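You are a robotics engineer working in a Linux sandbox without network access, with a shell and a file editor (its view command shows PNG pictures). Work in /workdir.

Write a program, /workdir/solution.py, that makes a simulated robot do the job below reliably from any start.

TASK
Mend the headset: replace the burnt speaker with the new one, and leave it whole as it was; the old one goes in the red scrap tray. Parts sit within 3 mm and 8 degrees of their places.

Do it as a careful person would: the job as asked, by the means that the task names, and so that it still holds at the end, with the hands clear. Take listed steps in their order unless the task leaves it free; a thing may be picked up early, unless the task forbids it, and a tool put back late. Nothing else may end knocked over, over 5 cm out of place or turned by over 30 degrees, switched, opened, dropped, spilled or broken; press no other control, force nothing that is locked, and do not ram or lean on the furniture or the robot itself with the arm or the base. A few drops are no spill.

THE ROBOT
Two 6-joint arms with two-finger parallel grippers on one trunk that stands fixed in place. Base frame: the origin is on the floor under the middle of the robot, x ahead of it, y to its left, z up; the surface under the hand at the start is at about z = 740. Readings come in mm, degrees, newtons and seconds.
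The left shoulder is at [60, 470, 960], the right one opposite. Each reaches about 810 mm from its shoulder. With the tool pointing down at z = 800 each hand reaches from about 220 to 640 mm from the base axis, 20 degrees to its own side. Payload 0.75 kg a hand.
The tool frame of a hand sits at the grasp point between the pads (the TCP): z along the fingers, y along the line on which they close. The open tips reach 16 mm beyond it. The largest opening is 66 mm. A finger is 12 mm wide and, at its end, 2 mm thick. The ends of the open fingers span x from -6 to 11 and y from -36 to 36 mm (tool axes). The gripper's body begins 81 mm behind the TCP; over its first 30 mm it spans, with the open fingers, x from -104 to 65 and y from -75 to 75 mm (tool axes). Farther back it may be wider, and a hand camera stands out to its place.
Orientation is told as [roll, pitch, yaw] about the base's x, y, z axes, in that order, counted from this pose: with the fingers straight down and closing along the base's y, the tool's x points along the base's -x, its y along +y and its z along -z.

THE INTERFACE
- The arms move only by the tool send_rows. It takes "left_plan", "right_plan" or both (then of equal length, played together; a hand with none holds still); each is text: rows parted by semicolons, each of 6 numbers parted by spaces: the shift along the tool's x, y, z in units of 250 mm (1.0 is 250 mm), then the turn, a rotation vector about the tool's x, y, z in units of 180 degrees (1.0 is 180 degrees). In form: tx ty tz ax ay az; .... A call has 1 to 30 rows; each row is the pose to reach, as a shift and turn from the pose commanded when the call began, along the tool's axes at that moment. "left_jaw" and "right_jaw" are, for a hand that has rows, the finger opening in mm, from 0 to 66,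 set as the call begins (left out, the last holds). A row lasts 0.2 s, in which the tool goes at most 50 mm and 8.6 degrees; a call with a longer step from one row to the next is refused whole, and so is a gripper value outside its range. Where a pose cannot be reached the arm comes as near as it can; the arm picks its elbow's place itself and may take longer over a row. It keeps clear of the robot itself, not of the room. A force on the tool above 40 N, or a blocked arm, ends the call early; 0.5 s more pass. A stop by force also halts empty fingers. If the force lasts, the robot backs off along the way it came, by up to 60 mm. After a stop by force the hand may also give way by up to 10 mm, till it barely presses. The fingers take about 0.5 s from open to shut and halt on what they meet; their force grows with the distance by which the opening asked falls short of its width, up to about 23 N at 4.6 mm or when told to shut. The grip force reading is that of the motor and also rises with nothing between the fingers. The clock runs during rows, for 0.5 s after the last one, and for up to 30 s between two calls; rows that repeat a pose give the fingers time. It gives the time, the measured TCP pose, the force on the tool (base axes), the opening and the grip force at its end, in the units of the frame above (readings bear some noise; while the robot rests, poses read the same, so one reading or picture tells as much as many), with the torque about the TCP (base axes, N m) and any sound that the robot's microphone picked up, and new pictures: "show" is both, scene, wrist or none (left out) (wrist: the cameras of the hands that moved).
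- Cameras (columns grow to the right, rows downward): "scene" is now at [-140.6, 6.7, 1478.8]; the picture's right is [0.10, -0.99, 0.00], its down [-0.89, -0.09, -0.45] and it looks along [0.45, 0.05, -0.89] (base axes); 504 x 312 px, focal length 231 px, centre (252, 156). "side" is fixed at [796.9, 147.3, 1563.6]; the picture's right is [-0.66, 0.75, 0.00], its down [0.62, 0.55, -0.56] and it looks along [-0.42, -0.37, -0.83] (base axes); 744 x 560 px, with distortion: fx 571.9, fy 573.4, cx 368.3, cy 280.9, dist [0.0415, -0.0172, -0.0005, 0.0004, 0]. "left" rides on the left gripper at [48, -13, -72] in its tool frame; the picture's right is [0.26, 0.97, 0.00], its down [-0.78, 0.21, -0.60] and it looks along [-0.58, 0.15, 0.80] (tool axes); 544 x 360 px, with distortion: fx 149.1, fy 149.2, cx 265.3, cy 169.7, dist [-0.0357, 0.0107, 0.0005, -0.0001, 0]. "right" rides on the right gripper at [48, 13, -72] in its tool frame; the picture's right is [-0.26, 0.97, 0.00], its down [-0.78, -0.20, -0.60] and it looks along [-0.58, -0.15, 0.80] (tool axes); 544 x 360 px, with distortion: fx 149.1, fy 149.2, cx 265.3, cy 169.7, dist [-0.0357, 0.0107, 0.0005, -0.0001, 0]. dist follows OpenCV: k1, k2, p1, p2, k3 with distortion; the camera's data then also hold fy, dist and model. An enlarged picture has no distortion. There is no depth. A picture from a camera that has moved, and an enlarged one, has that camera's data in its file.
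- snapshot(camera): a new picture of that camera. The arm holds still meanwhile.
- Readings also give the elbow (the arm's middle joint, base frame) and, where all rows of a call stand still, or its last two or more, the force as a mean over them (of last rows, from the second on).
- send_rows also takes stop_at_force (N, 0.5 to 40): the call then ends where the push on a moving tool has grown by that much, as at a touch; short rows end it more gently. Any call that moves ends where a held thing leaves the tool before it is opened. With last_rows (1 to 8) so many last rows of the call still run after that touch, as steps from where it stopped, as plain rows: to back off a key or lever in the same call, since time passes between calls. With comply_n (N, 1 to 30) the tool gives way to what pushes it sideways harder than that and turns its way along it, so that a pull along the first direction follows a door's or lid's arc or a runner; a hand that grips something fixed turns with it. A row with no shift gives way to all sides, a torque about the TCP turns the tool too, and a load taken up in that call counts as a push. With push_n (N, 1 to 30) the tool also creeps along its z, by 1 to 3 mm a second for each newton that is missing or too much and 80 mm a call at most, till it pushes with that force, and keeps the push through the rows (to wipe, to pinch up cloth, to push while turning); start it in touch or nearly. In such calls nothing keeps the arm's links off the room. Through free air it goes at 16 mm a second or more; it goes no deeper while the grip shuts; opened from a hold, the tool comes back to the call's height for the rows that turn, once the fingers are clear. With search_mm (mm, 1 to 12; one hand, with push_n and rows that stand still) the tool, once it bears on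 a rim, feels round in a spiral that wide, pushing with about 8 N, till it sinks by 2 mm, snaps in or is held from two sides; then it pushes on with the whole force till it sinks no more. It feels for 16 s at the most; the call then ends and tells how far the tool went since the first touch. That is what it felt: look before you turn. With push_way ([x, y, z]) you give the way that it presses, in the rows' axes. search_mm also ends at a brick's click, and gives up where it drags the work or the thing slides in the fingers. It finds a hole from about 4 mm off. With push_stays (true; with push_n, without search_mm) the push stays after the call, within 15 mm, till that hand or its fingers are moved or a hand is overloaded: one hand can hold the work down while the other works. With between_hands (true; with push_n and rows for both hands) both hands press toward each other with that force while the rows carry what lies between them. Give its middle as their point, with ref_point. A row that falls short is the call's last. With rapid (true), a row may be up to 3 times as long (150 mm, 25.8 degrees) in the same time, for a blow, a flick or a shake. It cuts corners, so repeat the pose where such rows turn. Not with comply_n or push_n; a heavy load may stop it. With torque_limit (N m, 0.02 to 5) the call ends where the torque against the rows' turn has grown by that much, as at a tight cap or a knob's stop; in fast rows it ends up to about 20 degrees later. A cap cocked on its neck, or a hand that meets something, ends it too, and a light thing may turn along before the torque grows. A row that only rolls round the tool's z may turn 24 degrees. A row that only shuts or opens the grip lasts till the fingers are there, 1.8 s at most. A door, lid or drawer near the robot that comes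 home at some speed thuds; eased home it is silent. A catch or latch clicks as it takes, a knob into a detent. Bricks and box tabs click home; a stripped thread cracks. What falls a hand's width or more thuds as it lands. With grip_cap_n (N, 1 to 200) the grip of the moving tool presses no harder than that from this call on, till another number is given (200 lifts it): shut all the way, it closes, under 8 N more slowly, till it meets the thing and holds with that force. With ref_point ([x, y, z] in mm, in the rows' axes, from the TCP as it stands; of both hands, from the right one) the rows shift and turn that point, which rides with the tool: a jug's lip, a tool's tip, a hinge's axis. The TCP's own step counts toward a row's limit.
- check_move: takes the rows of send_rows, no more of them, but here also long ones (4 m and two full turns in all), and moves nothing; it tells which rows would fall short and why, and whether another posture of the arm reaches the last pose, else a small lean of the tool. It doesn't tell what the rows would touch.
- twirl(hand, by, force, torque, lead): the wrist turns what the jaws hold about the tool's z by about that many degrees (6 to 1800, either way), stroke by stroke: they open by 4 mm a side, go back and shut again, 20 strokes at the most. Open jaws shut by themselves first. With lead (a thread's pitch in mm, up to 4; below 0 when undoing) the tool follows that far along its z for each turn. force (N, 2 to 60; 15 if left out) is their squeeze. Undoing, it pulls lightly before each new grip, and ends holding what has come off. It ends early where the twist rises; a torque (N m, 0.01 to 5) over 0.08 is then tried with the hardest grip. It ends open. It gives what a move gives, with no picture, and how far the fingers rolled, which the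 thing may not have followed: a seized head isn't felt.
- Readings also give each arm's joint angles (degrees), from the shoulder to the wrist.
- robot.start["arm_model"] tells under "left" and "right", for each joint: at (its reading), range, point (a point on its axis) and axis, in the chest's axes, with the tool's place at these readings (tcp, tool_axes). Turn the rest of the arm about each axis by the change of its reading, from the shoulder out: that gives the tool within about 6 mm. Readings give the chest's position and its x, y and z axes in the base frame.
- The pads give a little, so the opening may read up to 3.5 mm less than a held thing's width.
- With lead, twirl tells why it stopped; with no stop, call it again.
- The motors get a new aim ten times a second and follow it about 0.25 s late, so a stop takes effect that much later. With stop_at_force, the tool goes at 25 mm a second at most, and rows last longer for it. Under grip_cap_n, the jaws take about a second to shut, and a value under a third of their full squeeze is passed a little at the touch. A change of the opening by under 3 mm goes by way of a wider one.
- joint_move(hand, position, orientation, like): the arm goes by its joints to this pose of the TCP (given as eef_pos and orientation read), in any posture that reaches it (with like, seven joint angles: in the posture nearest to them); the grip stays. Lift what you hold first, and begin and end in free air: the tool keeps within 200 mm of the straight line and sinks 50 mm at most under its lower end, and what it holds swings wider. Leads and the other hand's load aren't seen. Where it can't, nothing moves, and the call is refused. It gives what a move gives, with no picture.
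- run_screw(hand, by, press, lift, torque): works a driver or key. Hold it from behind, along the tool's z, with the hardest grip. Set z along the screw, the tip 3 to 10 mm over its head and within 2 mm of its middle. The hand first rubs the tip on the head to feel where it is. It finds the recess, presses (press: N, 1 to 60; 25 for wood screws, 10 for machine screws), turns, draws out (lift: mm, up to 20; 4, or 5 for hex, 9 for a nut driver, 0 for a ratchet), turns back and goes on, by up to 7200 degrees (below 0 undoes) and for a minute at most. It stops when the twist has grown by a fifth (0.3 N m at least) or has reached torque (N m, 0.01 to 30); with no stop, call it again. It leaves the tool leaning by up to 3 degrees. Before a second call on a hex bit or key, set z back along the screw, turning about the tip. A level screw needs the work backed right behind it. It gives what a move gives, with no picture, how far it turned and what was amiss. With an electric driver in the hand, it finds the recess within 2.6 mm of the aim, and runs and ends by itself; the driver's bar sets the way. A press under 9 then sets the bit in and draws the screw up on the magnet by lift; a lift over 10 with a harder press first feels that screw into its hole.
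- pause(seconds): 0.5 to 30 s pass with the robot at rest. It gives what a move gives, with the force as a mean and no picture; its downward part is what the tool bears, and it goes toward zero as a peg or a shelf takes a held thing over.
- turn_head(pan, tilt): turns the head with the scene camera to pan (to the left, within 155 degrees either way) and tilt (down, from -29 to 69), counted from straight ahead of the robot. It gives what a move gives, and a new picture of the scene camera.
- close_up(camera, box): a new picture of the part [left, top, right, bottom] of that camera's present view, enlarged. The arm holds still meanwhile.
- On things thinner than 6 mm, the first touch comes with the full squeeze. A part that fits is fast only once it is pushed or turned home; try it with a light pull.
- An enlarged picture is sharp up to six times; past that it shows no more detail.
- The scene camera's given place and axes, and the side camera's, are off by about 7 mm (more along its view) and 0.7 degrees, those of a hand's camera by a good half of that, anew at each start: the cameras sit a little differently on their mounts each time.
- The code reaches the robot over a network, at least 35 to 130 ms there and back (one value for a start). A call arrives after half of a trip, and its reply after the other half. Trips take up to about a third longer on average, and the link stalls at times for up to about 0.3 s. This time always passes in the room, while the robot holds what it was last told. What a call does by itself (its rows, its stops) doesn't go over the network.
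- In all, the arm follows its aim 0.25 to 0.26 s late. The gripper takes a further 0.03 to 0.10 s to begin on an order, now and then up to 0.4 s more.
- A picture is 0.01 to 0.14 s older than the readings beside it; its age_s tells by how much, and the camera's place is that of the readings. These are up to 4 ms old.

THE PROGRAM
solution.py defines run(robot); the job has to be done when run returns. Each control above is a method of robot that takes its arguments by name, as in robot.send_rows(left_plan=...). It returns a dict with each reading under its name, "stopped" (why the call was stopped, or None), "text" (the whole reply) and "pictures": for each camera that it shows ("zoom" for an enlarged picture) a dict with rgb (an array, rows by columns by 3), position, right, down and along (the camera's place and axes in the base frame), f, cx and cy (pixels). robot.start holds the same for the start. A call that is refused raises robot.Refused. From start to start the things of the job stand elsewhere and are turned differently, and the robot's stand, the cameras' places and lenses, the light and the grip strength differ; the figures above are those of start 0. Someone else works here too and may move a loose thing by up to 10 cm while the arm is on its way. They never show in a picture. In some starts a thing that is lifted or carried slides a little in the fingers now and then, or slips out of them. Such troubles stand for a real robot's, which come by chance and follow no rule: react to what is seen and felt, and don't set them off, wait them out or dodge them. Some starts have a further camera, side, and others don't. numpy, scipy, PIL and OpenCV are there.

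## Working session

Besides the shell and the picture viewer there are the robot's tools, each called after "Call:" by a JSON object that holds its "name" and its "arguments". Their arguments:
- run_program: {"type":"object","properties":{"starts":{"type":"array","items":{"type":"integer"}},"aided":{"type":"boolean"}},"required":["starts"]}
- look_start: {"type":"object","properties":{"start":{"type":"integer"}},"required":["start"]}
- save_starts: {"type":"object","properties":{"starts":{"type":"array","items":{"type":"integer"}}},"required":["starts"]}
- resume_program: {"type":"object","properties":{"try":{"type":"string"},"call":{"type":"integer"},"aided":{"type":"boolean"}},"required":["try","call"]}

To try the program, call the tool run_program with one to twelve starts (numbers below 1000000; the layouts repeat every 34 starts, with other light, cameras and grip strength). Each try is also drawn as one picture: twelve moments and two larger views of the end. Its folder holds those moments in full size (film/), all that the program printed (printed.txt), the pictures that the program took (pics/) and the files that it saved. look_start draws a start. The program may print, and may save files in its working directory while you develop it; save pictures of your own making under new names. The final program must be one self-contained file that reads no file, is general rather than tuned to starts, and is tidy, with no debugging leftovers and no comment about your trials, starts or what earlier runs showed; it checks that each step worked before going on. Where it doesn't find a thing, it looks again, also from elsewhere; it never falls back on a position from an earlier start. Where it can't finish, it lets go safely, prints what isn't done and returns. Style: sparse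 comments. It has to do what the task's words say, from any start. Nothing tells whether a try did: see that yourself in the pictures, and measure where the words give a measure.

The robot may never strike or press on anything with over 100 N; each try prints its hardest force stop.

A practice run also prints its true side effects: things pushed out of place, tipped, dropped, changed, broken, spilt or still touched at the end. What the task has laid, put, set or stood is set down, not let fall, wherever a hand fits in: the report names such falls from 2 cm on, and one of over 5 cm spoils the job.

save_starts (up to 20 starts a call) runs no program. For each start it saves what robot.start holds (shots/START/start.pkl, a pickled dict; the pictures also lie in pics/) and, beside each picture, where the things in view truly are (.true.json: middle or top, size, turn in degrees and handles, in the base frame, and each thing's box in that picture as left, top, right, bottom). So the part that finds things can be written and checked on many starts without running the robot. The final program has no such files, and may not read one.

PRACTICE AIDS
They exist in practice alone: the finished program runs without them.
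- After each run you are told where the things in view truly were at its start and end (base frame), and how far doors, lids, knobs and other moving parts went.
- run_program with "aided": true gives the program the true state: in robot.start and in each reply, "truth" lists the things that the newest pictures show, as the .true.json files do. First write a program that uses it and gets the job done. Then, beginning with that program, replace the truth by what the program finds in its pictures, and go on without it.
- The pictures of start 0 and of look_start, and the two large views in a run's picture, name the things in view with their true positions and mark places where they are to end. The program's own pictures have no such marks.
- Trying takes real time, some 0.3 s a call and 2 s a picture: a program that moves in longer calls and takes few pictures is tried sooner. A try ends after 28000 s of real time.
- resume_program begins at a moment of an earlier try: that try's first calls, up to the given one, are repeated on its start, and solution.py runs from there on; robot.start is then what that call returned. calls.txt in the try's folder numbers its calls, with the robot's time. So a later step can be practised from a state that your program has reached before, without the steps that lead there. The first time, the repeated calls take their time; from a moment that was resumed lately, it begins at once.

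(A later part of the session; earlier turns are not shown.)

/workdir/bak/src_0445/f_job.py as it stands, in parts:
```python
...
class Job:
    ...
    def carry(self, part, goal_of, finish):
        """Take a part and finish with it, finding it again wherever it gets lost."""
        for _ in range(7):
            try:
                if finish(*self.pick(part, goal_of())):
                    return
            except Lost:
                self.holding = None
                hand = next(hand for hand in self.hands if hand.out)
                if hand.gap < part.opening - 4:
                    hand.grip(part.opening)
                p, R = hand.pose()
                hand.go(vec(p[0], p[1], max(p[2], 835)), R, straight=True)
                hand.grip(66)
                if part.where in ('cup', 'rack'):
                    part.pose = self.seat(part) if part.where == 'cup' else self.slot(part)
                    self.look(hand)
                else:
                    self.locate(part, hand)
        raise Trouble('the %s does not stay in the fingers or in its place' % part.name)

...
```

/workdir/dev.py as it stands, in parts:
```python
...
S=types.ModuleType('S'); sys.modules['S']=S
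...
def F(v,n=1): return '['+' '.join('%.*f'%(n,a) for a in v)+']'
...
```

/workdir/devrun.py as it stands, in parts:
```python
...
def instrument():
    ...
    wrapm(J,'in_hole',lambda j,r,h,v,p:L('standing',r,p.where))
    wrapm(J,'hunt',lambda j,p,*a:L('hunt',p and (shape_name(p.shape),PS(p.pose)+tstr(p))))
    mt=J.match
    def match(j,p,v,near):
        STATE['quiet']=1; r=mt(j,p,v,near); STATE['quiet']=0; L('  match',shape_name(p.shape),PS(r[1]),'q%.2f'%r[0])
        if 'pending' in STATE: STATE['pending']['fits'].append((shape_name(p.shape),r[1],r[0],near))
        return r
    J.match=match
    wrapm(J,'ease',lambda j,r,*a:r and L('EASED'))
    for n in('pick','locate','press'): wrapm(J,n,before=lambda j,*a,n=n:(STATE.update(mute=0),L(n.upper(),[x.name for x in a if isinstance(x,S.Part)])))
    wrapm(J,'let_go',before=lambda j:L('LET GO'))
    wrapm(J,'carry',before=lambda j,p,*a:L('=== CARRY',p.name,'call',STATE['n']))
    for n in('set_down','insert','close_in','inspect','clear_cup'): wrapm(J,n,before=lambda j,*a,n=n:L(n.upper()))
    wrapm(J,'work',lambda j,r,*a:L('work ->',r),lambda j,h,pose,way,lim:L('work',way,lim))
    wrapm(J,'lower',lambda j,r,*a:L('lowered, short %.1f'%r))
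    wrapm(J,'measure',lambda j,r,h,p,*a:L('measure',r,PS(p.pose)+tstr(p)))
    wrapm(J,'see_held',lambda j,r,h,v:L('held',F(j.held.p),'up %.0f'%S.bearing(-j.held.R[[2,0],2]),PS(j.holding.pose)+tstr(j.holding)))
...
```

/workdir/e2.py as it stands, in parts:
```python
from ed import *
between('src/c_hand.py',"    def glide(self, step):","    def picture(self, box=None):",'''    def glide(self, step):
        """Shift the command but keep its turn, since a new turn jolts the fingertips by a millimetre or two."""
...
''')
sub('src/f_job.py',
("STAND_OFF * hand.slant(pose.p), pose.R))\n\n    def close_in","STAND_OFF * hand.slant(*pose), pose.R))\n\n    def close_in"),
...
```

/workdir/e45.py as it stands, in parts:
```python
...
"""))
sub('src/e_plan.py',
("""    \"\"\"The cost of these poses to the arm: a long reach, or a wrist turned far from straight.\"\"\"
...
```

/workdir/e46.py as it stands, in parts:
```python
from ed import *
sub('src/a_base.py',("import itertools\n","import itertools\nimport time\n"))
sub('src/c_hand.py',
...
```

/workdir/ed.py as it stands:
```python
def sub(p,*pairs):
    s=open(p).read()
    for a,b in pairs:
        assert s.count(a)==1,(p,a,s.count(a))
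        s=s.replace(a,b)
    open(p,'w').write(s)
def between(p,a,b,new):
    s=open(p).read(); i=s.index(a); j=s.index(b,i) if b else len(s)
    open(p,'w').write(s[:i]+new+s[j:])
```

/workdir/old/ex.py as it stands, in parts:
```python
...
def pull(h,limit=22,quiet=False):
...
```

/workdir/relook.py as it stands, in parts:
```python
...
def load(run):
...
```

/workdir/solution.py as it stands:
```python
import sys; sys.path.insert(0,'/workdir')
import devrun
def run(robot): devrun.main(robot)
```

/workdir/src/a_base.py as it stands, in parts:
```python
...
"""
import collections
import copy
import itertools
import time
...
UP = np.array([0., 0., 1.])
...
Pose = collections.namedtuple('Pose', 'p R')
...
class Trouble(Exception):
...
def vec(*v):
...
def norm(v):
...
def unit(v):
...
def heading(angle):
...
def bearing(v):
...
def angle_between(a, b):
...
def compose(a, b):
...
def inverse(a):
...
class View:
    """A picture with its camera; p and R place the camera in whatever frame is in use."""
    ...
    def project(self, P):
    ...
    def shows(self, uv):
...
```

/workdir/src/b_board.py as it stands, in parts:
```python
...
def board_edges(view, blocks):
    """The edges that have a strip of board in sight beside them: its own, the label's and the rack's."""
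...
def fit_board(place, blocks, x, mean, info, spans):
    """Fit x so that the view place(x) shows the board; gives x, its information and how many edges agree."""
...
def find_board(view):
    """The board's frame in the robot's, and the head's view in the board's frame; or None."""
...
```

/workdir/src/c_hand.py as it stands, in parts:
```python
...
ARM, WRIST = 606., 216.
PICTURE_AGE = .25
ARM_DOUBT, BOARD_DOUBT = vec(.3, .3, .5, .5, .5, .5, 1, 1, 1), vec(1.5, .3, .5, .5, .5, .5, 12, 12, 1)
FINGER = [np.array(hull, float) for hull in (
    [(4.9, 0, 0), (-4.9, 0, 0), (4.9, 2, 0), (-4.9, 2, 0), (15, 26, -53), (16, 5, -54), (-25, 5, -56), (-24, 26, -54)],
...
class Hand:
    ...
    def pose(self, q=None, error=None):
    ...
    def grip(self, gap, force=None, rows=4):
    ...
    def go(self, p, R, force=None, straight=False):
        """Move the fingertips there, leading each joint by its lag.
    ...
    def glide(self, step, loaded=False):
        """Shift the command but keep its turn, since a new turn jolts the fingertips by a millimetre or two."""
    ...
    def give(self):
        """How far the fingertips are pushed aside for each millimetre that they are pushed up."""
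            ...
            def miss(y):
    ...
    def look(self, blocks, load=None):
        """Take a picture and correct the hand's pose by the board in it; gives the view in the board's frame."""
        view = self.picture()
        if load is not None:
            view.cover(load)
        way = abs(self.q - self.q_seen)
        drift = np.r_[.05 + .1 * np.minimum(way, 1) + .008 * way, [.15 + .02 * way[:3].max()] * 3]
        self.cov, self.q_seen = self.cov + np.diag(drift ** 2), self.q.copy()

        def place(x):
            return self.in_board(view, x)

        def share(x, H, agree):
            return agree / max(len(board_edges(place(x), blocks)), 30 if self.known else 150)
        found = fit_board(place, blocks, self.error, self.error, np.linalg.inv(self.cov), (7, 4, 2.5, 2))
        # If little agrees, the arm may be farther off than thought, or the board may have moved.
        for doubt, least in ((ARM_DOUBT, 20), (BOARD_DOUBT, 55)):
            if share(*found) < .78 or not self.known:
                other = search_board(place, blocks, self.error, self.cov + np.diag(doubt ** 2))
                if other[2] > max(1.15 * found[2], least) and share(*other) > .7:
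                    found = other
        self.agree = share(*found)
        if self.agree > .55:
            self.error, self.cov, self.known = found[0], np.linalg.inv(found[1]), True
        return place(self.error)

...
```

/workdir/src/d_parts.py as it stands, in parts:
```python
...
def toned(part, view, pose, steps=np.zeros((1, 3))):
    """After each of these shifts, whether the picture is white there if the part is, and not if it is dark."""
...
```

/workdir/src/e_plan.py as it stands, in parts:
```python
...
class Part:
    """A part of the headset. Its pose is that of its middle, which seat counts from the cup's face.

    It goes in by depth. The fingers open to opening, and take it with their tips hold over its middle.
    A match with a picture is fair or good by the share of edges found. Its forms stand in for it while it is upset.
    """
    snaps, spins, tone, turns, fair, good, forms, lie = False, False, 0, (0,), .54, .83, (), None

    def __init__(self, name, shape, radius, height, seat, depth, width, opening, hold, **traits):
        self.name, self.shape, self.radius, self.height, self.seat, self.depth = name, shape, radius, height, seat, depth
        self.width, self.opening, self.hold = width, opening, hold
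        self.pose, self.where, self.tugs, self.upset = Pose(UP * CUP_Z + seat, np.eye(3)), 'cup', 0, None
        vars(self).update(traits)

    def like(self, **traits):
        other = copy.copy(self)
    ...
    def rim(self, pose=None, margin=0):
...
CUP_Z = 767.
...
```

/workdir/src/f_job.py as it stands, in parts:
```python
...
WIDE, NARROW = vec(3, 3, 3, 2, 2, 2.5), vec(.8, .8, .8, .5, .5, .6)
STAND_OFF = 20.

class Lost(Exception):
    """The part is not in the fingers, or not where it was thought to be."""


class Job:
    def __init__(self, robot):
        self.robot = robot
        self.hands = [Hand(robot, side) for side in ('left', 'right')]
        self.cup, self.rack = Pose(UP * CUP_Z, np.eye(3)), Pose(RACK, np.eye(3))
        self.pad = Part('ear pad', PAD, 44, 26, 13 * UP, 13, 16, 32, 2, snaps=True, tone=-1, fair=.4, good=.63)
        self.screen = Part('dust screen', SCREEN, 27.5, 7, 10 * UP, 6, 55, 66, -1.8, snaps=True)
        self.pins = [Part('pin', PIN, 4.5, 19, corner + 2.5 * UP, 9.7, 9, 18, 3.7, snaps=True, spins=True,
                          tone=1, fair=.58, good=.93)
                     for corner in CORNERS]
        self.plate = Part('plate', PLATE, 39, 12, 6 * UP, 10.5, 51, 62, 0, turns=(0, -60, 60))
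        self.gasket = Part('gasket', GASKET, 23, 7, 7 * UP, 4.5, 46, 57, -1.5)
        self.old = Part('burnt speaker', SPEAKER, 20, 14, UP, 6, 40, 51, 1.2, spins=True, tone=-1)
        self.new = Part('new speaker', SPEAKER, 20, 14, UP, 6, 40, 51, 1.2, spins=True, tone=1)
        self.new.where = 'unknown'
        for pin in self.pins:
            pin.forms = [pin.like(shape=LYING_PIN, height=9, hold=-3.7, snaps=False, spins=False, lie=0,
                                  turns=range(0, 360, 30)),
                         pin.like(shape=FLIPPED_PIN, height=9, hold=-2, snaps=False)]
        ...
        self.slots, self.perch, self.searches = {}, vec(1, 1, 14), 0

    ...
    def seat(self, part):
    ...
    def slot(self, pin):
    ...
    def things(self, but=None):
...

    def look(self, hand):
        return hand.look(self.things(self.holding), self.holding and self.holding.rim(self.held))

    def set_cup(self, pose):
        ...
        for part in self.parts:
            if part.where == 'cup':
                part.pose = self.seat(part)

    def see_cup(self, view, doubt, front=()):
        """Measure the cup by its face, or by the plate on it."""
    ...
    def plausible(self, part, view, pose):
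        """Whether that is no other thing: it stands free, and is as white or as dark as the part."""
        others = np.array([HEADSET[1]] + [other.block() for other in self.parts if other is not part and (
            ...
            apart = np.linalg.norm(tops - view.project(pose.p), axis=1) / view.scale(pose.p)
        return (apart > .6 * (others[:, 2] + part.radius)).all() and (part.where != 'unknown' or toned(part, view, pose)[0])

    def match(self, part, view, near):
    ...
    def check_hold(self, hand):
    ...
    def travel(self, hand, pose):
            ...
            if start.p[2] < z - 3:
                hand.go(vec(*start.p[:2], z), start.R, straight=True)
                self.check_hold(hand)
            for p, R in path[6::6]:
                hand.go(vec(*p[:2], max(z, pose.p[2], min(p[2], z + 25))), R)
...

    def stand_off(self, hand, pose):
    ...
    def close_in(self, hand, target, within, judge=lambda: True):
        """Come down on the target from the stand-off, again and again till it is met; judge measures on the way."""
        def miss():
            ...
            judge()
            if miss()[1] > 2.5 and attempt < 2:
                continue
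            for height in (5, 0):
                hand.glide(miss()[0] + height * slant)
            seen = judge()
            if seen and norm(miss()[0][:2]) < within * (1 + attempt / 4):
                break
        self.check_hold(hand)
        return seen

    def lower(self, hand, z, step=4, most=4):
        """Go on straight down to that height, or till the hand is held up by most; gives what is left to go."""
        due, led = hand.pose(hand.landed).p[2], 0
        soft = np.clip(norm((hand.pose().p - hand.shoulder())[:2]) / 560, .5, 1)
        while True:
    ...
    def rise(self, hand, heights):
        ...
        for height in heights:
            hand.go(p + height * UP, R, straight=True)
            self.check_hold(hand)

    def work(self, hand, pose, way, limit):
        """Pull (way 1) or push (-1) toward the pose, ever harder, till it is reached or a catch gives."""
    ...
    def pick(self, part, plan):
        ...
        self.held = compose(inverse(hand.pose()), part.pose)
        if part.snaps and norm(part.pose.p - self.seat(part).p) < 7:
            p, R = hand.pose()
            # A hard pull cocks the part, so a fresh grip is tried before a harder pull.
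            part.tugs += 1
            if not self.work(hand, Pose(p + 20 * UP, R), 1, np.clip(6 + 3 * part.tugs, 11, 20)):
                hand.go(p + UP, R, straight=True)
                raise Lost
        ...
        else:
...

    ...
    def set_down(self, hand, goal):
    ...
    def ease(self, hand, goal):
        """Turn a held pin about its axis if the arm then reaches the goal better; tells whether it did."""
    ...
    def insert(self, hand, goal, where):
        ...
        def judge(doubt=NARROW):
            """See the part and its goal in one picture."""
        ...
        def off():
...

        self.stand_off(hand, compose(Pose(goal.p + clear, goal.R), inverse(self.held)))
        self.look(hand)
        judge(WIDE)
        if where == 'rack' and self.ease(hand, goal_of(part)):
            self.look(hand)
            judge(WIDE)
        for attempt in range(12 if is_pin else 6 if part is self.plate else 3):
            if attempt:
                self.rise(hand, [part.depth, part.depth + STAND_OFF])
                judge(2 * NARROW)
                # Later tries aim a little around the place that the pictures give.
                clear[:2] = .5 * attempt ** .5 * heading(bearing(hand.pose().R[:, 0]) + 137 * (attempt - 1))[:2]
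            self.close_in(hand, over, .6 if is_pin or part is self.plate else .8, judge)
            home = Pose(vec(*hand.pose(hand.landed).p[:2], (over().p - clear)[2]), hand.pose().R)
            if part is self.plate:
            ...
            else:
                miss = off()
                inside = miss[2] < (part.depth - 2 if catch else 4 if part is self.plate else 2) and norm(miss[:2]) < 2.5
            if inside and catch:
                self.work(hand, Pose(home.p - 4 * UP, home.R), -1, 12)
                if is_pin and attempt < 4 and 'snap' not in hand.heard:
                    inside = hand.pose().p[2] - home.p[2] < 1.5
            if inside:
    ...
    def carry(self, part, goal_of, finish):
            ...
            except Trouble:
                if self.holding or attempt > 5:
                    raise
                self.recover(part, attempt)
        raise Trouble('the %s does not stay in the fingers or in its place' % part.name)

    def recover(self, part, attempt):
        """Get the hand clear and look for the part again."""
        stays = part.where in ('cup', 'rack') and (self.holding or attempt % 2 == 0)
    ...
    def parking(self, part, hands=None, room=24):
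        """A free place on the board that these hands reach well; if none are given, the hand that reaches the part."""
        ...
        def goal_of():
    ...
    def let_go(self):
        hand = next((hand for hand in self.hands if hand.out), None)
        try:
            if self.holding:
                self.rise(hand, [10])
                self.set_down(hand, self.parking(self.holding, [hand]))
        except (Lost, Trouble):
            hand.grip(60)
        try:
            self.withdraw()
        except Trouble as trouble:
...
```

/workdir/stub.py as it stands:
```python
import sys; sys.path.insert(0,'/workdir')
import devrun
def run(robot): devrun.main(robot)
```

```bash
cd /workdir; python3 - <<'EOF'
from ed import *
f='src/f_job.py'
sub('src/a_base.py',('import collections\n','import collections\nimport contextlib\n'))
sub('src/c_hand.py',('''        self.agree = share(*found)
        if self.agree > .55:
''','''        self.agree = share(*found)
        if self.agree > AGREED:
'''),('PICTURE_AGE = .25\n','PICTURE_AGE = .25\nAGREED = .55\n'))
sub(f,
('''        self.cup, self.rack = Pose(UP * CUP_Z, np.eye(3)), Pose(RACK, np.eye(3))
''','''        self.cup, self.rack = Pose(UP * CUP_Z, np.eye(3)), Pose(RACK, np.eye(3))
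'''),
('''    def look(self, hand):
        return hand.look(self.things(self.holding), self.holding and self.holding.rim(self.held))
''','''    def look(self, hand, afresh=False):
        """Let the hand learn where it is; if in doubt, first from higher up, where it sees more."""
        def look():
            return hand.look(self.things(self.holding), self.holding and self.holding.rim(self.held))
        view, (p, R) = look(), hand.pose()
        if (afresh or hand.agree < AGREED) and p[2] < 850:
            hand.go(vec(*p[:2], 880), R, straight=True)
            look()
            self.rack = Pose(RACK + UP, np.eye(3))
            self.set_cup(Pose(UP * (CUP_Z + 2), np.eye(3)))
            hand.go(p + 10 * UP, R)
            view = look()
        return view
'''),
('''            if part.where == 'cup':
                part.pose = self.seat(part)

''','''            if part.where in ('cup', 'rack'):
                part.pose = self.seat(part) if part.where == 'cup' else self.slot(part)

'''),
('''        return (apart > .6 * (others[:, 2] + part.radius)).all() and (part.where != 'unknown' or toned(part, view, pose)[0])
''','''        plain = view.shows(view.project(part.rim(pose))).mean() > .6 and toned(part, view, pose)[0]
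        return (apart > .6 * (others[:, 2] + part.radius)).all() and (plain or part.where != 'unknown')
'''),
('''        """Whether that is no other thing: it stands free, and is as white or as dark as the part."""''','''        """Whether that is no other thing: it stands free, in plain view, and is as white or as dark as the part."""'''),
('''                hand.go(vec(*start.p[:2], z), start.R, straight=True)
                self.check_hold(hand)
''','''                self.rise(hand, [z - start.p[2]])
'''),
('''        """Come down on the target from the stand-off, again and again till it is met; judge measures on the way."""''',
'''        """Come down on the target from the stand-off till it is met, as long as judge sees and measures it."""'''),
('''            judge()
            if miss()[1] > 2.5 and attempt < 2:
                continue
            for height in (5, 0):
                hand.glide(miss()[0] + height * slant)
            seen = judge()
            if seen and norm(miss()[0][:2]) < within * (1 + attempt / 4):
                break
''','''            seen = judge()
            if seen and miss()[1] > 2.5 and attempt < 2:
                continue
            if seen:
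                for height in (5, 0):
                    hand.glide(miss()[0] + height * slant)
                seen = judge()
            if norm(miss()[0][:2]) < within * (1 + attempt / 4) if seen else attempt:
                break
'''),
('''            hand.go(p + height * UP, R, straight=True)
            self.check_hold(hand)
''','''            stuck = hand.go(p + height * UP, R, straight=True)[2] < -11
            self.check_hold(hand)
            if stuck and hand.pose().p[2] < p[2] + 10:
                raise Lost
'''),
('''        if part.snaps and norm(part.pose.p - self.seat(part).p) < 7:
            p, R = hand.pose()
            # A hard pull cocks the part, so a fresh grip is tried before a harder pull.
            part.tugs += 1
            if not self.work(hand, Pose(p + 20 * UP, R), 1, np.clip(6 + 3 * part.tugs, 11, 20)):
''','''        caught = part.snaps and norm(part.pose.p - self.seat(part).p) < 7
        if caught or part.where == 'rack':
            p, R = hand.pose()
            # A hard pull cocks the part, so a fresh grip is tried before a harder pull.
            part.tugs += caught
            if not self.work(hand, Pose(p + (20 if caught else 10) * UP, R), 1, np.clip(6 + 3 * part.tugs, 11, 20)):
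'''),
('''        self.stand_off(hand, compose(Pose(goal.p + clear, goal.R), inverse(self.held)))
        self.look(hand)
        judge(WIDE)
        if where == 'rack' and self.ease(hand, goal_of(part)):
            self.look(hand)
            judge(WIDE)
        for attempt in range(12 if is_pin else 6 if part is self.plate else 3):
            if attempt:
                self.rise(hand, [part.depth, part.depth + STAND_OFF])
                judge(2 * NARROW)
                # Later tries aim a little around the place that the pictures give.
                clear[:2] = .5 * attempt ** .5 * heading(bearing(hand.pose().R[:, 0]) + 137 * (attempt - 1))[:2]
            self.close_in(hand, over, .6 if is_pin or part is self.plate else .8, judge)
''','''        def find_goal(*afresh):
            for high in afresh:
                self.look(hand, high)
                if judge(WIDE):
                    return
            raise Trouble('the %s is not to be seen in its place' % where)

        self.stand_off(hand, compose(Pose(goal.p + clear, goal.R), inverse(self.held)))
        find_goal(False, True)
        if where == 'rack' and self.ease(hand, goal_of(part)):
            find_goal(False, True)
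        for attempt in range(12 if is_pin else 6 if part is self.plate else 3):
            if attempt:
                self.rise(hand, [part.depth, part.depth + STAND_OFF])
                judge(2 * NARROW)
            # Later tries aim a little around the place that the pictures give.
            yaw = bearing(-hand.pose().R[:, 0])
            clear[:2] = (part.ahead * heading(yaw) + .5 * attempt ** .5 * heading(yaw + 43 + 137 * attempt))[:2]
            if not self.close_in(hand, over, part.within, judge):
                find_goal(True)
                if not self.close_in(hand, over, part.within, judge):
                    raise Trouble('the %s gets out of sight' % where)
'''),
('''                miss = off()
        part.where, part.pose = where, goal_of(part)
''','''                miss = off()
        if part is self.gasket and angle_between(part.pose.R[:, 2], self.cup.R[:, 2]) > 4:
            # It rides on the speaker's rim, and drops over it once it is moved toward its high side.
            hand.glide(1.3 * unit((self.cup.R - part.pose.R)[:, 2] * (1, 1, 0)))
        part.where, part.pose = where, goal_of(part)
'''),
('''                if self.holding or attempt > 5:
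                    raise
                self.recover(part, attempt)
''','''                if attempt > 5:
                    raise
                self.park()
                self.recover(part, attempt)
'''),
('''    def recover(self, part, attempt):
''','''    def park(self):
        """Set down what is held, on a free place."""
        for hand in self.hands:
            if hand.out and self.holding:
                with contextlib.suppress(Lost):
                    self.rise(hand, [10])
                    self.set_down(hand, self.parking(self.holding, [hand]))

    def recover(self, part, attempt):
'''),
('''        hand = next((hand for hand in self.hands if hand.out), None)
        try:
            if self.holding:
                self.rise(hand, [10])
                self.set_down(hand, self.parking(self.holding, [hand]))
        except (Lost, Trouble):
            hand.grip(60)
        try:
''','''        with contextlib.suppress(Trouble):
            self.park()
        for hand in self.hands:
            if hand.out and self.holding:
                hand.grip(60)
        try:
'''),
("tone=1, fair=.58, good=.93)","tone=1, fair=.58, good=.93, within=.6)"),
("turns=(0, -60, 60))","turns=(0, -60, 60), within=.6)"),
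("4.5, 46, 57, -1.5)","4.5, 46, 57, -1.5, ahead=.9)"),
)
sub('src/e_plan.py',('''    It goes in by depth. The fingers''','''    It goes in by depth, from within so much of a point that is ahead of its place, as seen from the hand.
    The fingers'''),
('''    snaps, spins, tone, turns, fair, good, forms, lie = False, False, 0, (0,), .54, .83, (), None
''','''    snaps, spins, within, ahead, turns = False, False, .8, 0, (0,)
    tone, fair, good, forms, lie = 0, .54, .83, (), None
'''))
EOF
grep -n "Lost" src/f_job.py | wc -l; sed -n '/def put_back/,/def steps/p' src/f_job.py | head -5; python3 -c "from dev import *"
```

```text
15
    def put_back(self, part):
        def finish(hand, goal):
            if self.insert(hand, goal, 'cup'):
                if part.snaps and 'snap' not in hand.heard:
                    self.press(hand, part)
```

```bash
cd /workdir; python3 - <<'EOF'
from ed import *
f='src/f_job.py'
sub(f,('''            if norm(miss()[0][:2]) < within * (1 + attempt / 4) if seen else attempt:
''','''            if seen and norm(miss()[0][:2]) < within * (1 + attempt / 4) or attempt and not seen:
'''),
('''            if stuck and hand.pose().p[2] < p[2] + 10:
''','''            if stuck and self.holding and hand.pose().p[2] < p[2] + 10:
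'''),
('''class Lost(Exception):
    """The part is not in the fingers, or not where it was thought to be."""
''','''class Lost(Trouble):
    def __str__(self):
        return 'a part is not in the fingers, or not where it was thought to be'
'''))
EOF
cat > t12.py <<'EOF'
from dev import *
import json
out=[]
for n in range(34):
    st=pickle.load(open('shots/%d/start.pkl'%n,'rb')); T=json.load(open(glob.glob('shots/%d/pics/*scene.true.json'%n)[0]))
    T=T if isinstance(T,list) else T.get('things',T.get('truth'))
    c=[t for t in T if t['name']=='blue project board']
    r=S.find_board(S.View(st['pictures']['scene']))
    c=np.array(c[0].get('centre',c[0].get('middle')))[:2]-(29,-18) if c else None
    out.append('%d:%s'%(n,'None' if r is None else F(r[0].p[:2]-c,0)+'%.1f'%S.bearing(r[0].R[:,0]) if c is not None else '?'))
print(' '.join(out))
for run in sorted(glob.glob('runs/050_*')):
    f=sorted(glob.glob(run+'/pics/*_scene.json'),key=lambda f:int(os.path.basename(f).split('_')[0]))
    from rp import pic
    v=S.View(pic(run[5:],os.path.basename(f[1 if len(f)>1 else 0])[:-5])); r=S.find_board(v)
    e=S.fit_board(lambda x:r[1],S.HEADSET,np.zeros(1),np.zeros(1),np.eye(1),(2,))[2]
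    print(run[9:],F(r[0].p[:2],0),e,len(S.board_edges(r[1],S.HEADSET)),end='; ')
EOF
python3 t12.py
```

```text
0:[1 -6]-0.6 1:[7 2]0.4 2:[-8 6]0.3 3:[-7 3]0.4 4:[3 -2]-0.4 5:[9 9]0.1 6:[18 -0]-0.4 7:[6 -1]-0.3 8:[-1 -4]-0.8 9:[10 -8]-0.6 10:[10 -1]0.1 11:[6 -4]0.4 12:[4 -3]-0.1 13:[21 -8]-0.1 14:[6 -7]0.0 15:[3 15]0.5 16:[14 5]-0.2 17:[-1 -0]-0.0 18:[4 -2]0.1 19:[-0 12]0.3 20:[16 -3]0.3 21:[0 -2]-0.7 22:[12 6]-0.4 23:[6 -1]-0.1 24:[-8 2]0.1 25:[-2 14]0.1 26:[12 -5]-0.5 27:[-3 4]-0.6 28:[1 13]0.4 29:[8 5]0.7 30:[8 10]0.5 31:[12 -1]-1.0 32:[4 8]0.5 33:[16 -6]-0.6
start115 [432 30] 292 312; start136 [437 -74] 298 309; start140 [450 27] 273 309; start141 [436 16] 285 309; start142 [438 18] 285 312; start145 [439 24] 278 310; start146 [429 19] 288 311; start147 [427 -23] 275 310; start150 [450 28] 265 309; start151 [429 21] 265 310; start155 [444 26] 290 309; start157 [431 14] 285 309; 
```

```bash
cd /workdir; rm -rf bak/src_051run; cp -r src bak/src_051run; sed -i "s/wrapm(J,'ease',/wrapm(J,'park',before=lambda j:j.holding and L('PARK')); wrapm(J,'ease',/" devrun.py; cp stub.py solution.py; df -h /workdir | tail -1
```

```text
/dev/vda        252G  4.5G   77G   6% /
```

Call:
{"name": "run_program", "arguments": {"starts": [115,151,136,170,181,159,161,162,164,165,166,168], "aided": true}}

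```text
start 115: the program ran to its end; ended at 777 s after 941 calls; force stops 0; side effects: none; picture: runs/051_start115/film.png
truly, at the start (base frame, mm): new speaker middle [286.0, -243.0, 747.0], turned -14.0 degrees; red dust screen middle [423.0, 20.0, 777.0], turned -90.0 degrees; black ear pad middle [423.0, 20.0, 780.0], turned -90.0 degrees; scrap top [409.0, -270.0, 755.0], turned -79.0 degrees; blue project board middle [452.0, 2.0, 765.0], turned -90.0 degrees; black headset middle [482.0, -49.0, 772.0], turned -90.0 degrees; red scrap tray middle [409.0, -270.0, 760.0], turned -79.0 degrees
truly, at the end (base frame, mm): new speaker middle [424.0, 21.0, 770.0], turned 53.0 degrees; blue speaker plate middle [424.0, 21.0, 775.0], turned -91.0 degrees; white pin middle [447.0, -2.0, 772.0], turned -85.0 degrees; white pin middle [400.0, -2.0, 771.0], turned 6.0 degrees; red dust screen middle [424.0, 21.0, 779.0], turned -92.0 degrees; black ear pad middle [424.0, 21.0, 782.0], turned -94.0 degrees; burnt speaker middle [409.0, -269.0, 762.0], turned -72.0 degrees; scrap top [409.0, -270.0, 755.0], turned -79.0 degrees; red scrap tray middle [409.0, -270.0, 760.0], turned -79.0 degrees; blue t-shirt middle [619.0, 464.0, 773.0]; green t-shirt middle [620.0, -472.0, 773.0]; cream basket middle [632.0, 470.0, 770.0], turned -90.0 degrees; yellow basket middle [632.0, -466.0, 770.0], turned -90.0 degrees; black headset middle [482.0, -49.0, 774.0], turned -91.0 degrees

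start 151: the program ran to its end; ended at 855 s after 966 calls; force stops 0; side effects: none; picture: runs/051_start151/film.png
truly, at the start (base frame, mm): new speaker middle [336.0, -261.0, 758.0], turned -86.0 degrees; red dust screen middle [423.0, 20.0, 777.0], turned -90.0 degrees; black ear pad middle [423.0, 20.0, 780.0], turned -90.0 degrees; scrap top [430.0, -265.0, 755.0], turned -77.0 degrees; blue project board middle [452.0, 2.0, 765.0], turned -90.0 degrees; red scrap tray middle [430.0, -265.0, 760.0], turned -77.0 degrees; black headset middle [482.0, -49.0, 772.0], turned -90.0 degrees; green t-shirt middle [619.0, -472.0, 773.0]; yellow basket middle [632.0, -466.0, 770.0], turned -90.0 degrees
truly, at the end (base frame, mm): new speaker middle [424.0, 22.0, 770.0], turned -27.0 degrees; blue speaker plate middle [424.0, 21.0, 775.0], turned -91.0 degrees; white pin middle [447.0, -2.0, 772.0], turned -80.0 degrees; white pin middle [448.0, 44.0, 772.0], turned -88.0 degrees; white pin middle [401.0, 45.0, 772.0], turned -91.0 degrees; white pin middle [400.0, -2.0, 771.0], turned -8.0 degrees; red dust screen middle [424.0, 21.0, 779.0], turned -92.0 degrees; black ear pad middle [424.0, 21.0, 782.0], turned -92.0 degrees; burnt speaker middle [435.0, -261.0, 762.0], turned -78.0 degrees; scrap top [430.0, -265.0, 755.0], turned -77.0 degrees; red scrap tray middle [430.0, -265.0, 760.0], turned -77.0 degrees; green t-shirt middle [619.0, -472.0, 773.0]; blue t-shirt middle [619.0, 464.0, 773.0]; yellow basket middle [632.0, -466.0, 770.0], turned -90.0 degrees; cream basket middle [632.0, 470.0, 770.0], turned -90.0 degrees; black headset middle [482.0, -49.0, 774.0], turned -91.0 degrees

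start 136: the program ran to its end; ended at 985 s after 1159 calls; force stops 2, the hardest at 40 N; side effects: none; picture: runs/051_start136/film.png
truly, at the start (base frame, mm): new speaker middle [298.0, -28.0, 753.0], turned -30.0 degrees; red dust screen middle [423.0, -80.0, 777.0], turned -90.0 degrees; black ear pad middle [423.0, -80.0, 780.0], turned -90.0 degrees; scrap top [477.0, -321.0, 755.0], turned -6.0 degrees; red scrap tray middle [477.0, -321.0, 760.0], turned -6.0 degrees; black headset middle [482.0, -149.0, 772.0], turned -90.0 degrees; blue project board middle [452.0, -98.0, 765.0], turned -90.0 degrees; green t-shirt middle [619.0, -572.0, 773.0]; yellow basket middle [632.0, -566.0, 770.0], turned -90.0 degrees; headset leaflet middle [744.0, -74.0, 873.0], turned -85.0 degrees
truly, at the end (base frame, mm): new speaker middle [420.0, -77.0, 770.0], turned -47.0 degrees; blue speaker plate middle [420.0, -77.0, 775.0], turned -90.0 degrees; white pin middle [443.0, -54.0, 772.0], turned -107.0 degrees; white pin middle [397.0, -53.0, 772.0], turned -108.0 degrees; white pin middle [397.0, -100.0, 771.0], turned -108.0 degrees; red dust screen middle [420.0, -77.0, 779.0], turned -90.0 degrees; black ear pad middle [420.0, -77.0, 782.0], turned -88.0 degrees; burnt speaker middle [480.0, -320.0, 762.0], turned -91.0 degrees; scrap top [476.0, -319.0, 755.0], turned -6.0 degrees; red scrap tray middle [476.0, -319.0, 760.0], turned -6.0 degrees; black headset middle [479.0, -146.0, 774.0], turned -90.0 degrees; blue t-shirt middle [619.0, 364.0, 773.0]; green t-shirt middle [619.0, -572.0, 773.0]; cream basket middle [632.0, 370.0, 770.0], turned -90.0 degrees; yellow basket middle [632.0, -566.0, 770.0], turned -90.0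 degrees; blue project board middle [448.0, -96.0, 765.0], turned -89.0 degrees

start 170: the program ran to its end; ended at 1029 s after 1195 calls; force stops 0; side effects: none; picture: runs/051_start170/film.png
truly, at the start (base frame, mm): new speaker middle [298.0, -28.0, 753.0], turned -30.0 degrees; red dust screen middle [423.0, -80.0, 777.0], turned -90.0 degrees; black ear pad middle [423.0, -80.0, 780.0], turned -90.0 degrees; scrap top [477.0, -321.0, 755.0], turned -6.0 degrees; black headset middle [482.0, -149.0, 772.0], turned -90.0 degrees; red scrap tray middle [477.0, -321.0, 760.0], turned -6.0 degrees; blue project board middle [452.0, -98.0, 765.0], turned -90.0 degrees; headset leaflet middle [744.0, -74.0, 873.0], turned -85.0 degrees
truly, at the end (base frame, mm): new speaker middle [425.0, -78.0, 770.0], turned -27.0 degrees; blue speaker plate middle [425.0, -78.0, 775.0], turned -91.0 degrees; white pin middle [447.0, -102.0, 771.0], turned -106.0 degrees; white pin middle [448.0, -55.0, 772.0], turned -107.0 degrees; white pin middle [402.0, -54.0, 771.0], turned -98.0 degrees; white pin middle [401.0, -101.0, 772.0], turned -99.0 degrees; red dust screen middle [425.0, -78.0, 779.0], turned -91.0 degrees; black ear pad middle [424.0, -78.0, 782.0], turned -90.0 degrees; burnt speaker middle [478.0, -321.0, 762.0], turned -95.0 degrees; scrap top [477.0, -321.0, 755.0], turned -6.0 degrees; red scrap tray middle [477.0, -321.0, 760.0], turned -6.0 degrees; black headset middle [482.0, -149.0, 774.0], turned -91.0 degrees; blue t-shirt middle [619.0, 364.0, 773.0]; green t-shirt middle [619.0, -572.0, 773.0]; cream basket middle [632.0, 370.0, 770.0], turned -90.0 degrees; yellow basket middle [632.0, -566.0, 770.0], turned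 -90.0 degrees

start 181: the program ran to its end; ended at 955 s after 1100 calls; force stops 0; side effects: none; picture: runs/051_start181/film.png
truly, at the start (base frame, mm): new speaker middle [321.0, -246.0, 758.0], turned -162.0 degrees; red dust screen middle [423.0, -30.0, 777.0], turned -90.0 degrees; black ear pad middle [423.0, -30.0, 780.0], turned -90.0 degrees; scrap top [389.0, -359.0, 753.0], turned -14.0 degrees; red scrap tray middle [389.0, -360.0, 758.0], turned -14.0 degrees; blue project board middle [452.0, -48.0, 765.0], turned -90.0 degrees; black headset middle [482.0, -99.0, 772.0], turned -90.0 degrees; green t-shirt middle [619.0, -522.0, 773.0]; yellow basket middle [632.0, -516.0, 770.0], turned -90.0 degrees
truly, at the end (base frame, mm): new speaker middle [425.0, -28.0, 770.0], turned 168.0 degrees; blue speaker plate middle [424.0, -28.0, 775.0], turned -91.0 degrees; white pin middle [448.0, -6.0, 772.0], turned -63.0 degrees; white pin middle [402.0, -4.0, 772.0], turned -105.0 degrees; white pin middle [401.0, -51.0, 772.0], turned -124.0 degrees; red dust screen middle [424.0, -28.0, 779.0], turned -91.0 degrees; black ear pad middle [425.0, -28.0, 782.0], turned -89.0 degrees; burnt speaker middle [391.0, -363.0, 760.0], turned -92.0 degrees; scrap top [385.0, -363.0, 753.0], turned -13.0 degrees; red scrap tray middle [385.0, -364.0, 757.0], turned -13.0 degrees; blue t-shirt middle [619.0, 414.0, 773.0]; green t-shirt middle [619.0, -522.0, 773.0]; cream basket middle [632.0, 420.0, 770.0], turned -90.0 degrees; black headset middle [482.0, -99.0, 774.0], turned -91.0 degrees; yellow basket middle [632.0, -516.0, 770.0], turned -90.0 degrees

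start 159: the program ran to its end; ended at 925 s after 1123 calls; force stops 0; side effects: none; picture: runs/051_start159/film.png
truly, at the start (base frame, mm): new speaker middle [300.0, 47.0, 754.0], turned -161.0 degrees; red dust screen middle [423.0, 20.0, 777.0], turned -90.0 degrees; black ear pad middle [423.0, 20.0, 780.0], turned -90.0 degrees; scrap top [414.0, -285.0, 755.0], turned -127.0 degrees; blue project board middle [452.0, 2.0, 765.0], turned -90.0 degrees; black headset middle [482.0, -49.0, 772.0], turned -90.0 degrees; red scrap tray middle [414.0, -285.0, 760.0], turned -127.0 degrees
truly, at the end (base frame, mm): new speaker middle [299.0, 47.0, 754.0], turned -160.0 degrees; orange gasket middle [501.0, 243.0, 754.0], turned -90.0 degrees; blue speaker plate middle [422.0, 212.0, 757.0], turned -90.0 degrees; white pin middle [557.0, 157.0, 762.0], turned -86.0 degrees; white pin middle [557.0, 197.0, 762.0], turned -23.0 degrees; red dust screen middle [461.0, 123.0, 755.0], turned -89.0 degrees; black ear pad middle [364.0, 119.0, 764.0], turned -89.0 degrees; burnt speaker middle [421.0, -284.0, 762.0], turned -81.0 degrees; scrap top [414.0, -285.0, 755.0], turned -127.0 degrees; red scrap tray middle [414.0, -285.0, 760.0], turned -127.0 degrees; blue t-shirt middle [619.0, 464.0, 773.0]; green t-shirt middle [619.0, -472.0, 773.0]; cream basket middle [632.0, 470.0, 770.0], turned -90.0 degrees; yellow basket middle [632.0, -466.0, 770.0], turned -90.0 degrees; black headset middle [482.0, -49.0, 773.0], turned -90.0 degrees
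Stopped: the new speaker does not stay in the fingers or in its place. Not done: fit the new speaker; fit the gasket; fit the plate; fit the pin; fit the pin; fit the pin; fit the pin; fit the dust screen; fit the ear pad.

start 161: the program ran to its end; ended at 878 s after 1074 calls; force stops 0; side effects: none; picture: runs/051_start161/film.png
truly, at the start (base frame, mm): new speaker middle [318.0, -173.0, 758.0], turned 69.0 degrees; red dust screen middle [423.0, 20.0, 777.0], turned -90.0 degrees; black ear pad middle [423.0, 20.0, 780.0], turned -90.0 degrees; scrap top [361.0, -275.0, 755.0], turned -16.0 degrees; red scrap tray middle [361.0, -275.0, 760.0], turned -16.0 degrees; black headset middle [482.0, -49.0, 772.0], turned -90.0 degrees; blue project board middle [452.0, 2.0, 765.0], turned -90.0 degrees
truly, at the end (base frame, mm): new speaker middle [425.0, 22.0, 770.0], turned 26.0 degrees; blue speaker plate middle [424.0, 21.0, 775.0], turned -91.0 degrees; white pin middle [447.0, -2.0, 771.0], turned -78.0 degrees; white pin middle [400.0, -1.0, 771.0], turned 1.0 degrees; red dust screen middle [424.0, 21.0, 779.0], turned -92.0 degrees; black ear pad middle [424.0, 21.0, 782.0], turned -92.0 degrees; burnt speaker middle [362.0, -273.0, 762.0], turned -59.0 degrees; scrap top [361.0, -275.0, 755.0], turned -16.0 degrees; red scrap tray middle [361.0, -275.0, 760.0], turned -16.0 degrees; green t-shirt middle [620.0, -472.0, 773.0]; blue t-shirt middle [619.0, 464.0, 773.0]; yellow basket middle [632.0, -466.0, 770.0], turned -90.0 degrees; cream basket middle [632.0, 470.0, 770.0], turned -90.0 degrees; black headset middle [482.0, -49.0, 774.0], turned -91.0 degrees

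start 162: the program ran to its end; ended at 1015 s after 1106 calls; force stops 0; side effects: none; picture: runs/051_start162/film.png
truly, at the start (base frame, mm): new speaker middle [299.0, -30.0, 754.0], turned -157.0 degrees; red dust screen middle [423.0, 20.0, 777.0], turned -90.0 degrees; black ear pad middle [423.0, 20.0, 780.0], turned -90.0 degrees; scrap top [435.0, -248.0, 755.0], turned -175.0 degrees; blue project board middle [452.0, 2.0, 765.0], turned -90.0 degrees; black headset middle [482.0, -49.0, 772.0], turned -90.0 degrees; red scrap tray middle [435.0, -248.0, 760.0], turned -175.0 degrees
truly, at the end (base frame, mm): new speaker middle [298.0, -30.0, 753.0], turned -158.0 degrees; orange gasket middle [498.0, 242.0, 754.0], turned -90.0 degrees; blue speaker plate middle [420.0, 212.0, 757.0], turned -90.0 degrees; white pin middle [557.0, 116.0, 762.0], turned -20.0 degrees; white pin middle [557.0, 77.0, 762.0], turned -97.0 degrees; white pin middle [557.0, 157.0, 762.0], turned -21.0 degrees; red dust screen middle [461.0, 124.0, 755.0], turned -89.0 degrees; black ear pad middle [361.0, 123.0, 764.0], turned -93.0 degrees; burnt speaker middle [433.0, -247.0, 762.0], turned -80.0 degrees; scrap top [435.0, -248.0, 755.0], turned -175.0 degrees; red scrap tray middle [435.0, -248.0, 760.0], turned -175.0 degrees; blue t-shirt middle [619.0, 464.0, 773.0]; green t-shirt middle [619.0, -472.0, 773.0]; cream basket middle [632.0, 470.0, 770.0], turned -90.0 degrees; yellow basket middle [632.0, -466.0, 770.0], turned -90.0 degrees; black headset middle [482.0, -49.0, 773.0], turned -91.0 degrees
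Stopped: the new speaker does not stay in the fingers or in its place. Not done: fit the new speaker; fit the gasket; fit the plate; fit the pin; fit the pin; fit the pin; fit the pin; fit the dust screen; fit the ear pad.

start 164: the program ran to its end; ended at 981 s after 1122 calls; force stops 0; side effects: none; picture: runs/051_start164/film.png
truly, at the start (base frame, mm): new speaker middle [318.0, 80.0, 758.0], turned -113.0 degrees; red dust screen middle [423.0, 20.0, 777.0], turned -90.0 degrees; black ear pad middle [423.0, 20.0, 780.0], turned -90.0 degrees; scrap top [458.0, -216.0, 755.0], turned -179.0 degrees; red scrap tray middle [458.0, -216.0, 760.0], turned -179.0 degrees; black headset middle [482.0, -49.0, 772.0], turned -90.0 degrees; blue project board middle [452.0, 2.0, 765.0], turned -90.0 degrees; green t-shirt middle [619.0, -472.0, 773.0]; yellow basket middle [632.0, -466.0, 770.0], turned -90.0 degrees
truly, at the end (base frame, mm): new speaker middle [424.0, 22.0, 770.0], turned -117.0 degrees; blue speaker plate middle [424.0, 21.0, 775.0], turned -91.0 degrees; white pin middle [447.0, -3.0, 771.0], turned -94.0 degrees; white pin middle [401.0, 45.0, 772.0], turned -74.0 degrees; red dust screen middle [424.0, 21.0, 779.0], turned -91.0 degrees; black ear pad middle [424.0, 21.0, 782.0], turned -94.0 degrees; burnt speaker middle [457.0, -216.0, 762.0], turned -90.0 degrees; scrap top [458.0, -216.0, 755.0], turned -179.0 degrees; red scrap tray middle [458.0, -216.0, 760.0], turned -179.0 degrees; blue t-shirt middle [619.0, 464.0, 773.0]; green t-shirt middle [619.0, -472.0, 773.0]; cream basket middle [632.0, 470.0, 770.0], turned -90.0 degrees; yellow basket middle [632.0, -466.0, 770.0], turned -90.0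 degrees; black headset middle [482.0, -49.0, 774.0], turned -91.0 degrees

start 165: the program ran to its end; ended at 845 s after 994 calls; force stops 0; side effects: none; picture: runs/051_start165/film.png
truly, at the start (base frame, mm): new speaker middle [325.0, -279.0, 758.0], turned -157.0 degrees; red dust screen middle [423.0, 20.0, 777.0], turned -90.0 degrees; black ear pad middle [423.0, 20.0, 780.0], turned -90.0 degrees; scrap top [428.0, -285.0, 755.0], turned 161.0 degrees; red scrap tray middle [428.0, -285.0, 760.0], turned 161.0 degrees; black headset middle [482.0, -49.0, 772.0], turned -90.0 degrees; blue project board middle [452.0, 2.0, 765.0], turned -90.0 degrees
truly, at the end (base frame, mm): new speaker middle [424.0, 21.0, 770.0], turned 166.0 degrees; blue speaker plate middle [424.0, 21.0, 775.0], turned -91.0 degrees; white pin middle [447.0, -2.0, 772.0], turned -83.0 degrees; white pin middle [400.0, -1.0, 771.0], turned -89.0 degrees; red dust screen middle [424.0, 21.0, 779.0], turned -98.0 degrees; black ear pad middle [424.0, 21.0, 782.0], turned -97.0 degrees; burnt speaker middle [429.0, -285.0, 762.0], turned -82.0 degrees; scrap top [428.0, -285.0, 755.0], turned 161.0 degrees; red scrap tray middle [428.0, -285.0, 760.0], turned 161.0 degrees; green t-shirt middle [620.0, -472.0, 773.0]; blue t-shirt middle [619.0, 464.0, 773.0]; yellow basket middle [632.0, -466.0, 770.0], turned -90.0 degrees; cream basket middle [632.0, 470.0, 770.0], turned -90.0 degrees; black headset middle [482.0, -49.0, 774.0], turned -91.0 degrees

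start 166: the program ran to its end; ended at 868 s after 1012 calls; force stops 0; side effects: none; picture: runs/051_start166/film.png
truly, at the start (base frame, mm): new speaker middle [440.0, 108.0, 758.0], turned 36.0 degrees; red dust screen middle [423.0, 20.0, 777.0], turned -90.0 degrees; black ear pad middle [423.0, 20.0, 780.0], turned -90.0 degrees; scrap top [359.0, -227.0, 755.0], turned -110.0 degrees; red scrap tray middle [359.0, -227.0, 760.0], turned -110.0 degrees; black headset middle [482.0, -49.0, 772.0], turned -90.0 degrees; blue project board middle [452.0, 2.0, 765.0], turned -90.0 degrees
truly, at the end (base frame, mm): new speaker middle [425.0, 22.0, 770.0], turned 35.0 degrees; blue speaker plate middle [425.0, 22.0, 775.0], turned -92.0 degrees; white pin middle [447.0, -2.0, 772.0], turned -75.0 degrees; white pin middle [449.0, 44.0, 772.0], turned -78.0 degrees; red dust screen middle [425.0, 22.0, 779.0], turned -92.0 degrees; black ear pad middle [425.0, 22.0, 783.0], turned -93.0 degrees; burnt speaker middle [358.0, -227.0, 762.0], turned -63.0 degrees; scrap top [359.0, -227.0, 755.0], turned -110.0 degrees; red scrap tray middle [359.0, -227.0, 760.0], turned -110.0 degrees; blue t-shirt middle [619.0, 464.0, 773.0]; green t-shirt middle [620.0, -472.0, 773.0]; cream basket middle [632.0, 470.0, 770.0], turned -90.0 degrees; yellow basket middle [632.0, -466.0, 770.0], turned -90.0 degrees; black headset middle [482.0, -49.0, 774.0], turned -92.0 degrees

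start 168: the program ran to its end; ended at 779 s after 848 calls; force stops 0; side effects: none; picture: runs/051_start168/film.png
truly, at the start (base frame, mm): new speaker middle [297.0, -135.0, 753.0], turned 58.0 degrees; red dust screen middle [423.0, 20.0, 777.0], turned -90.0 degrees; black ear pad middle [423.0, 20.0, 780.0], turned -90.0 degrees; scrap top [487.0, -238.0, 755.0], turned -90.0 degrees; red scrap tray middle [487.0, -238.0, 760.0], turned -90.0 degrees; blue project board middle [452.0, 2.0, 765.0], turned -90.0 degrees; black headset middle [482.0, -49.0, 772.0], turned -90.0 degrees
truly, at the end (base frame, mm): new speaker middle [296.0, -135.0, 752.0], turned 58.0 degrees; orange gasket middle [341.0, 242.0, 754.0], turned -89.0 degrees; blue speaker plate middle [424.0, 210.0, 757.0], turned -90.0 degrees; white pin middle [557.0, 157.0, 762.0], turned -30.0 degrees; red dust screen middle [463.0, 121.0, 755.0], turned -90.0 degrees; black ear pad middle [361.0, 124.0, 764.0], turned -91.0 degrees; burnt speaker middle [490.0, -235.0, 762.0], turned -90.0 degrees; scrap top [487.0, -238.0, 755.0], turned -90.0 degrees; red scrap tray middle [487.0, -238.0, 760.0], turned -90.0 degrees; blue t-shirt middle [619.0, 464.0, 773.0]; green t-shirt middle [619.0, -472.0, 773.0]; cream basket middle [632.0, 470.0, 770.0], turned -90.0 degrees; yellow basket middle [632.0, -466.0, 770.0], turned -90.0 degrees; black headset middle [482.0, -49.0, 773.0], turned -91.0 degrees
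Stopped: the new speaker does not stay in the fingers or in its place. Not done: fit the new speaker; fit the gasket; fit the plate; fit the pin; fit the pin; fit the pin; fit the pin; fit the dust screen; fit the ear pad.
```

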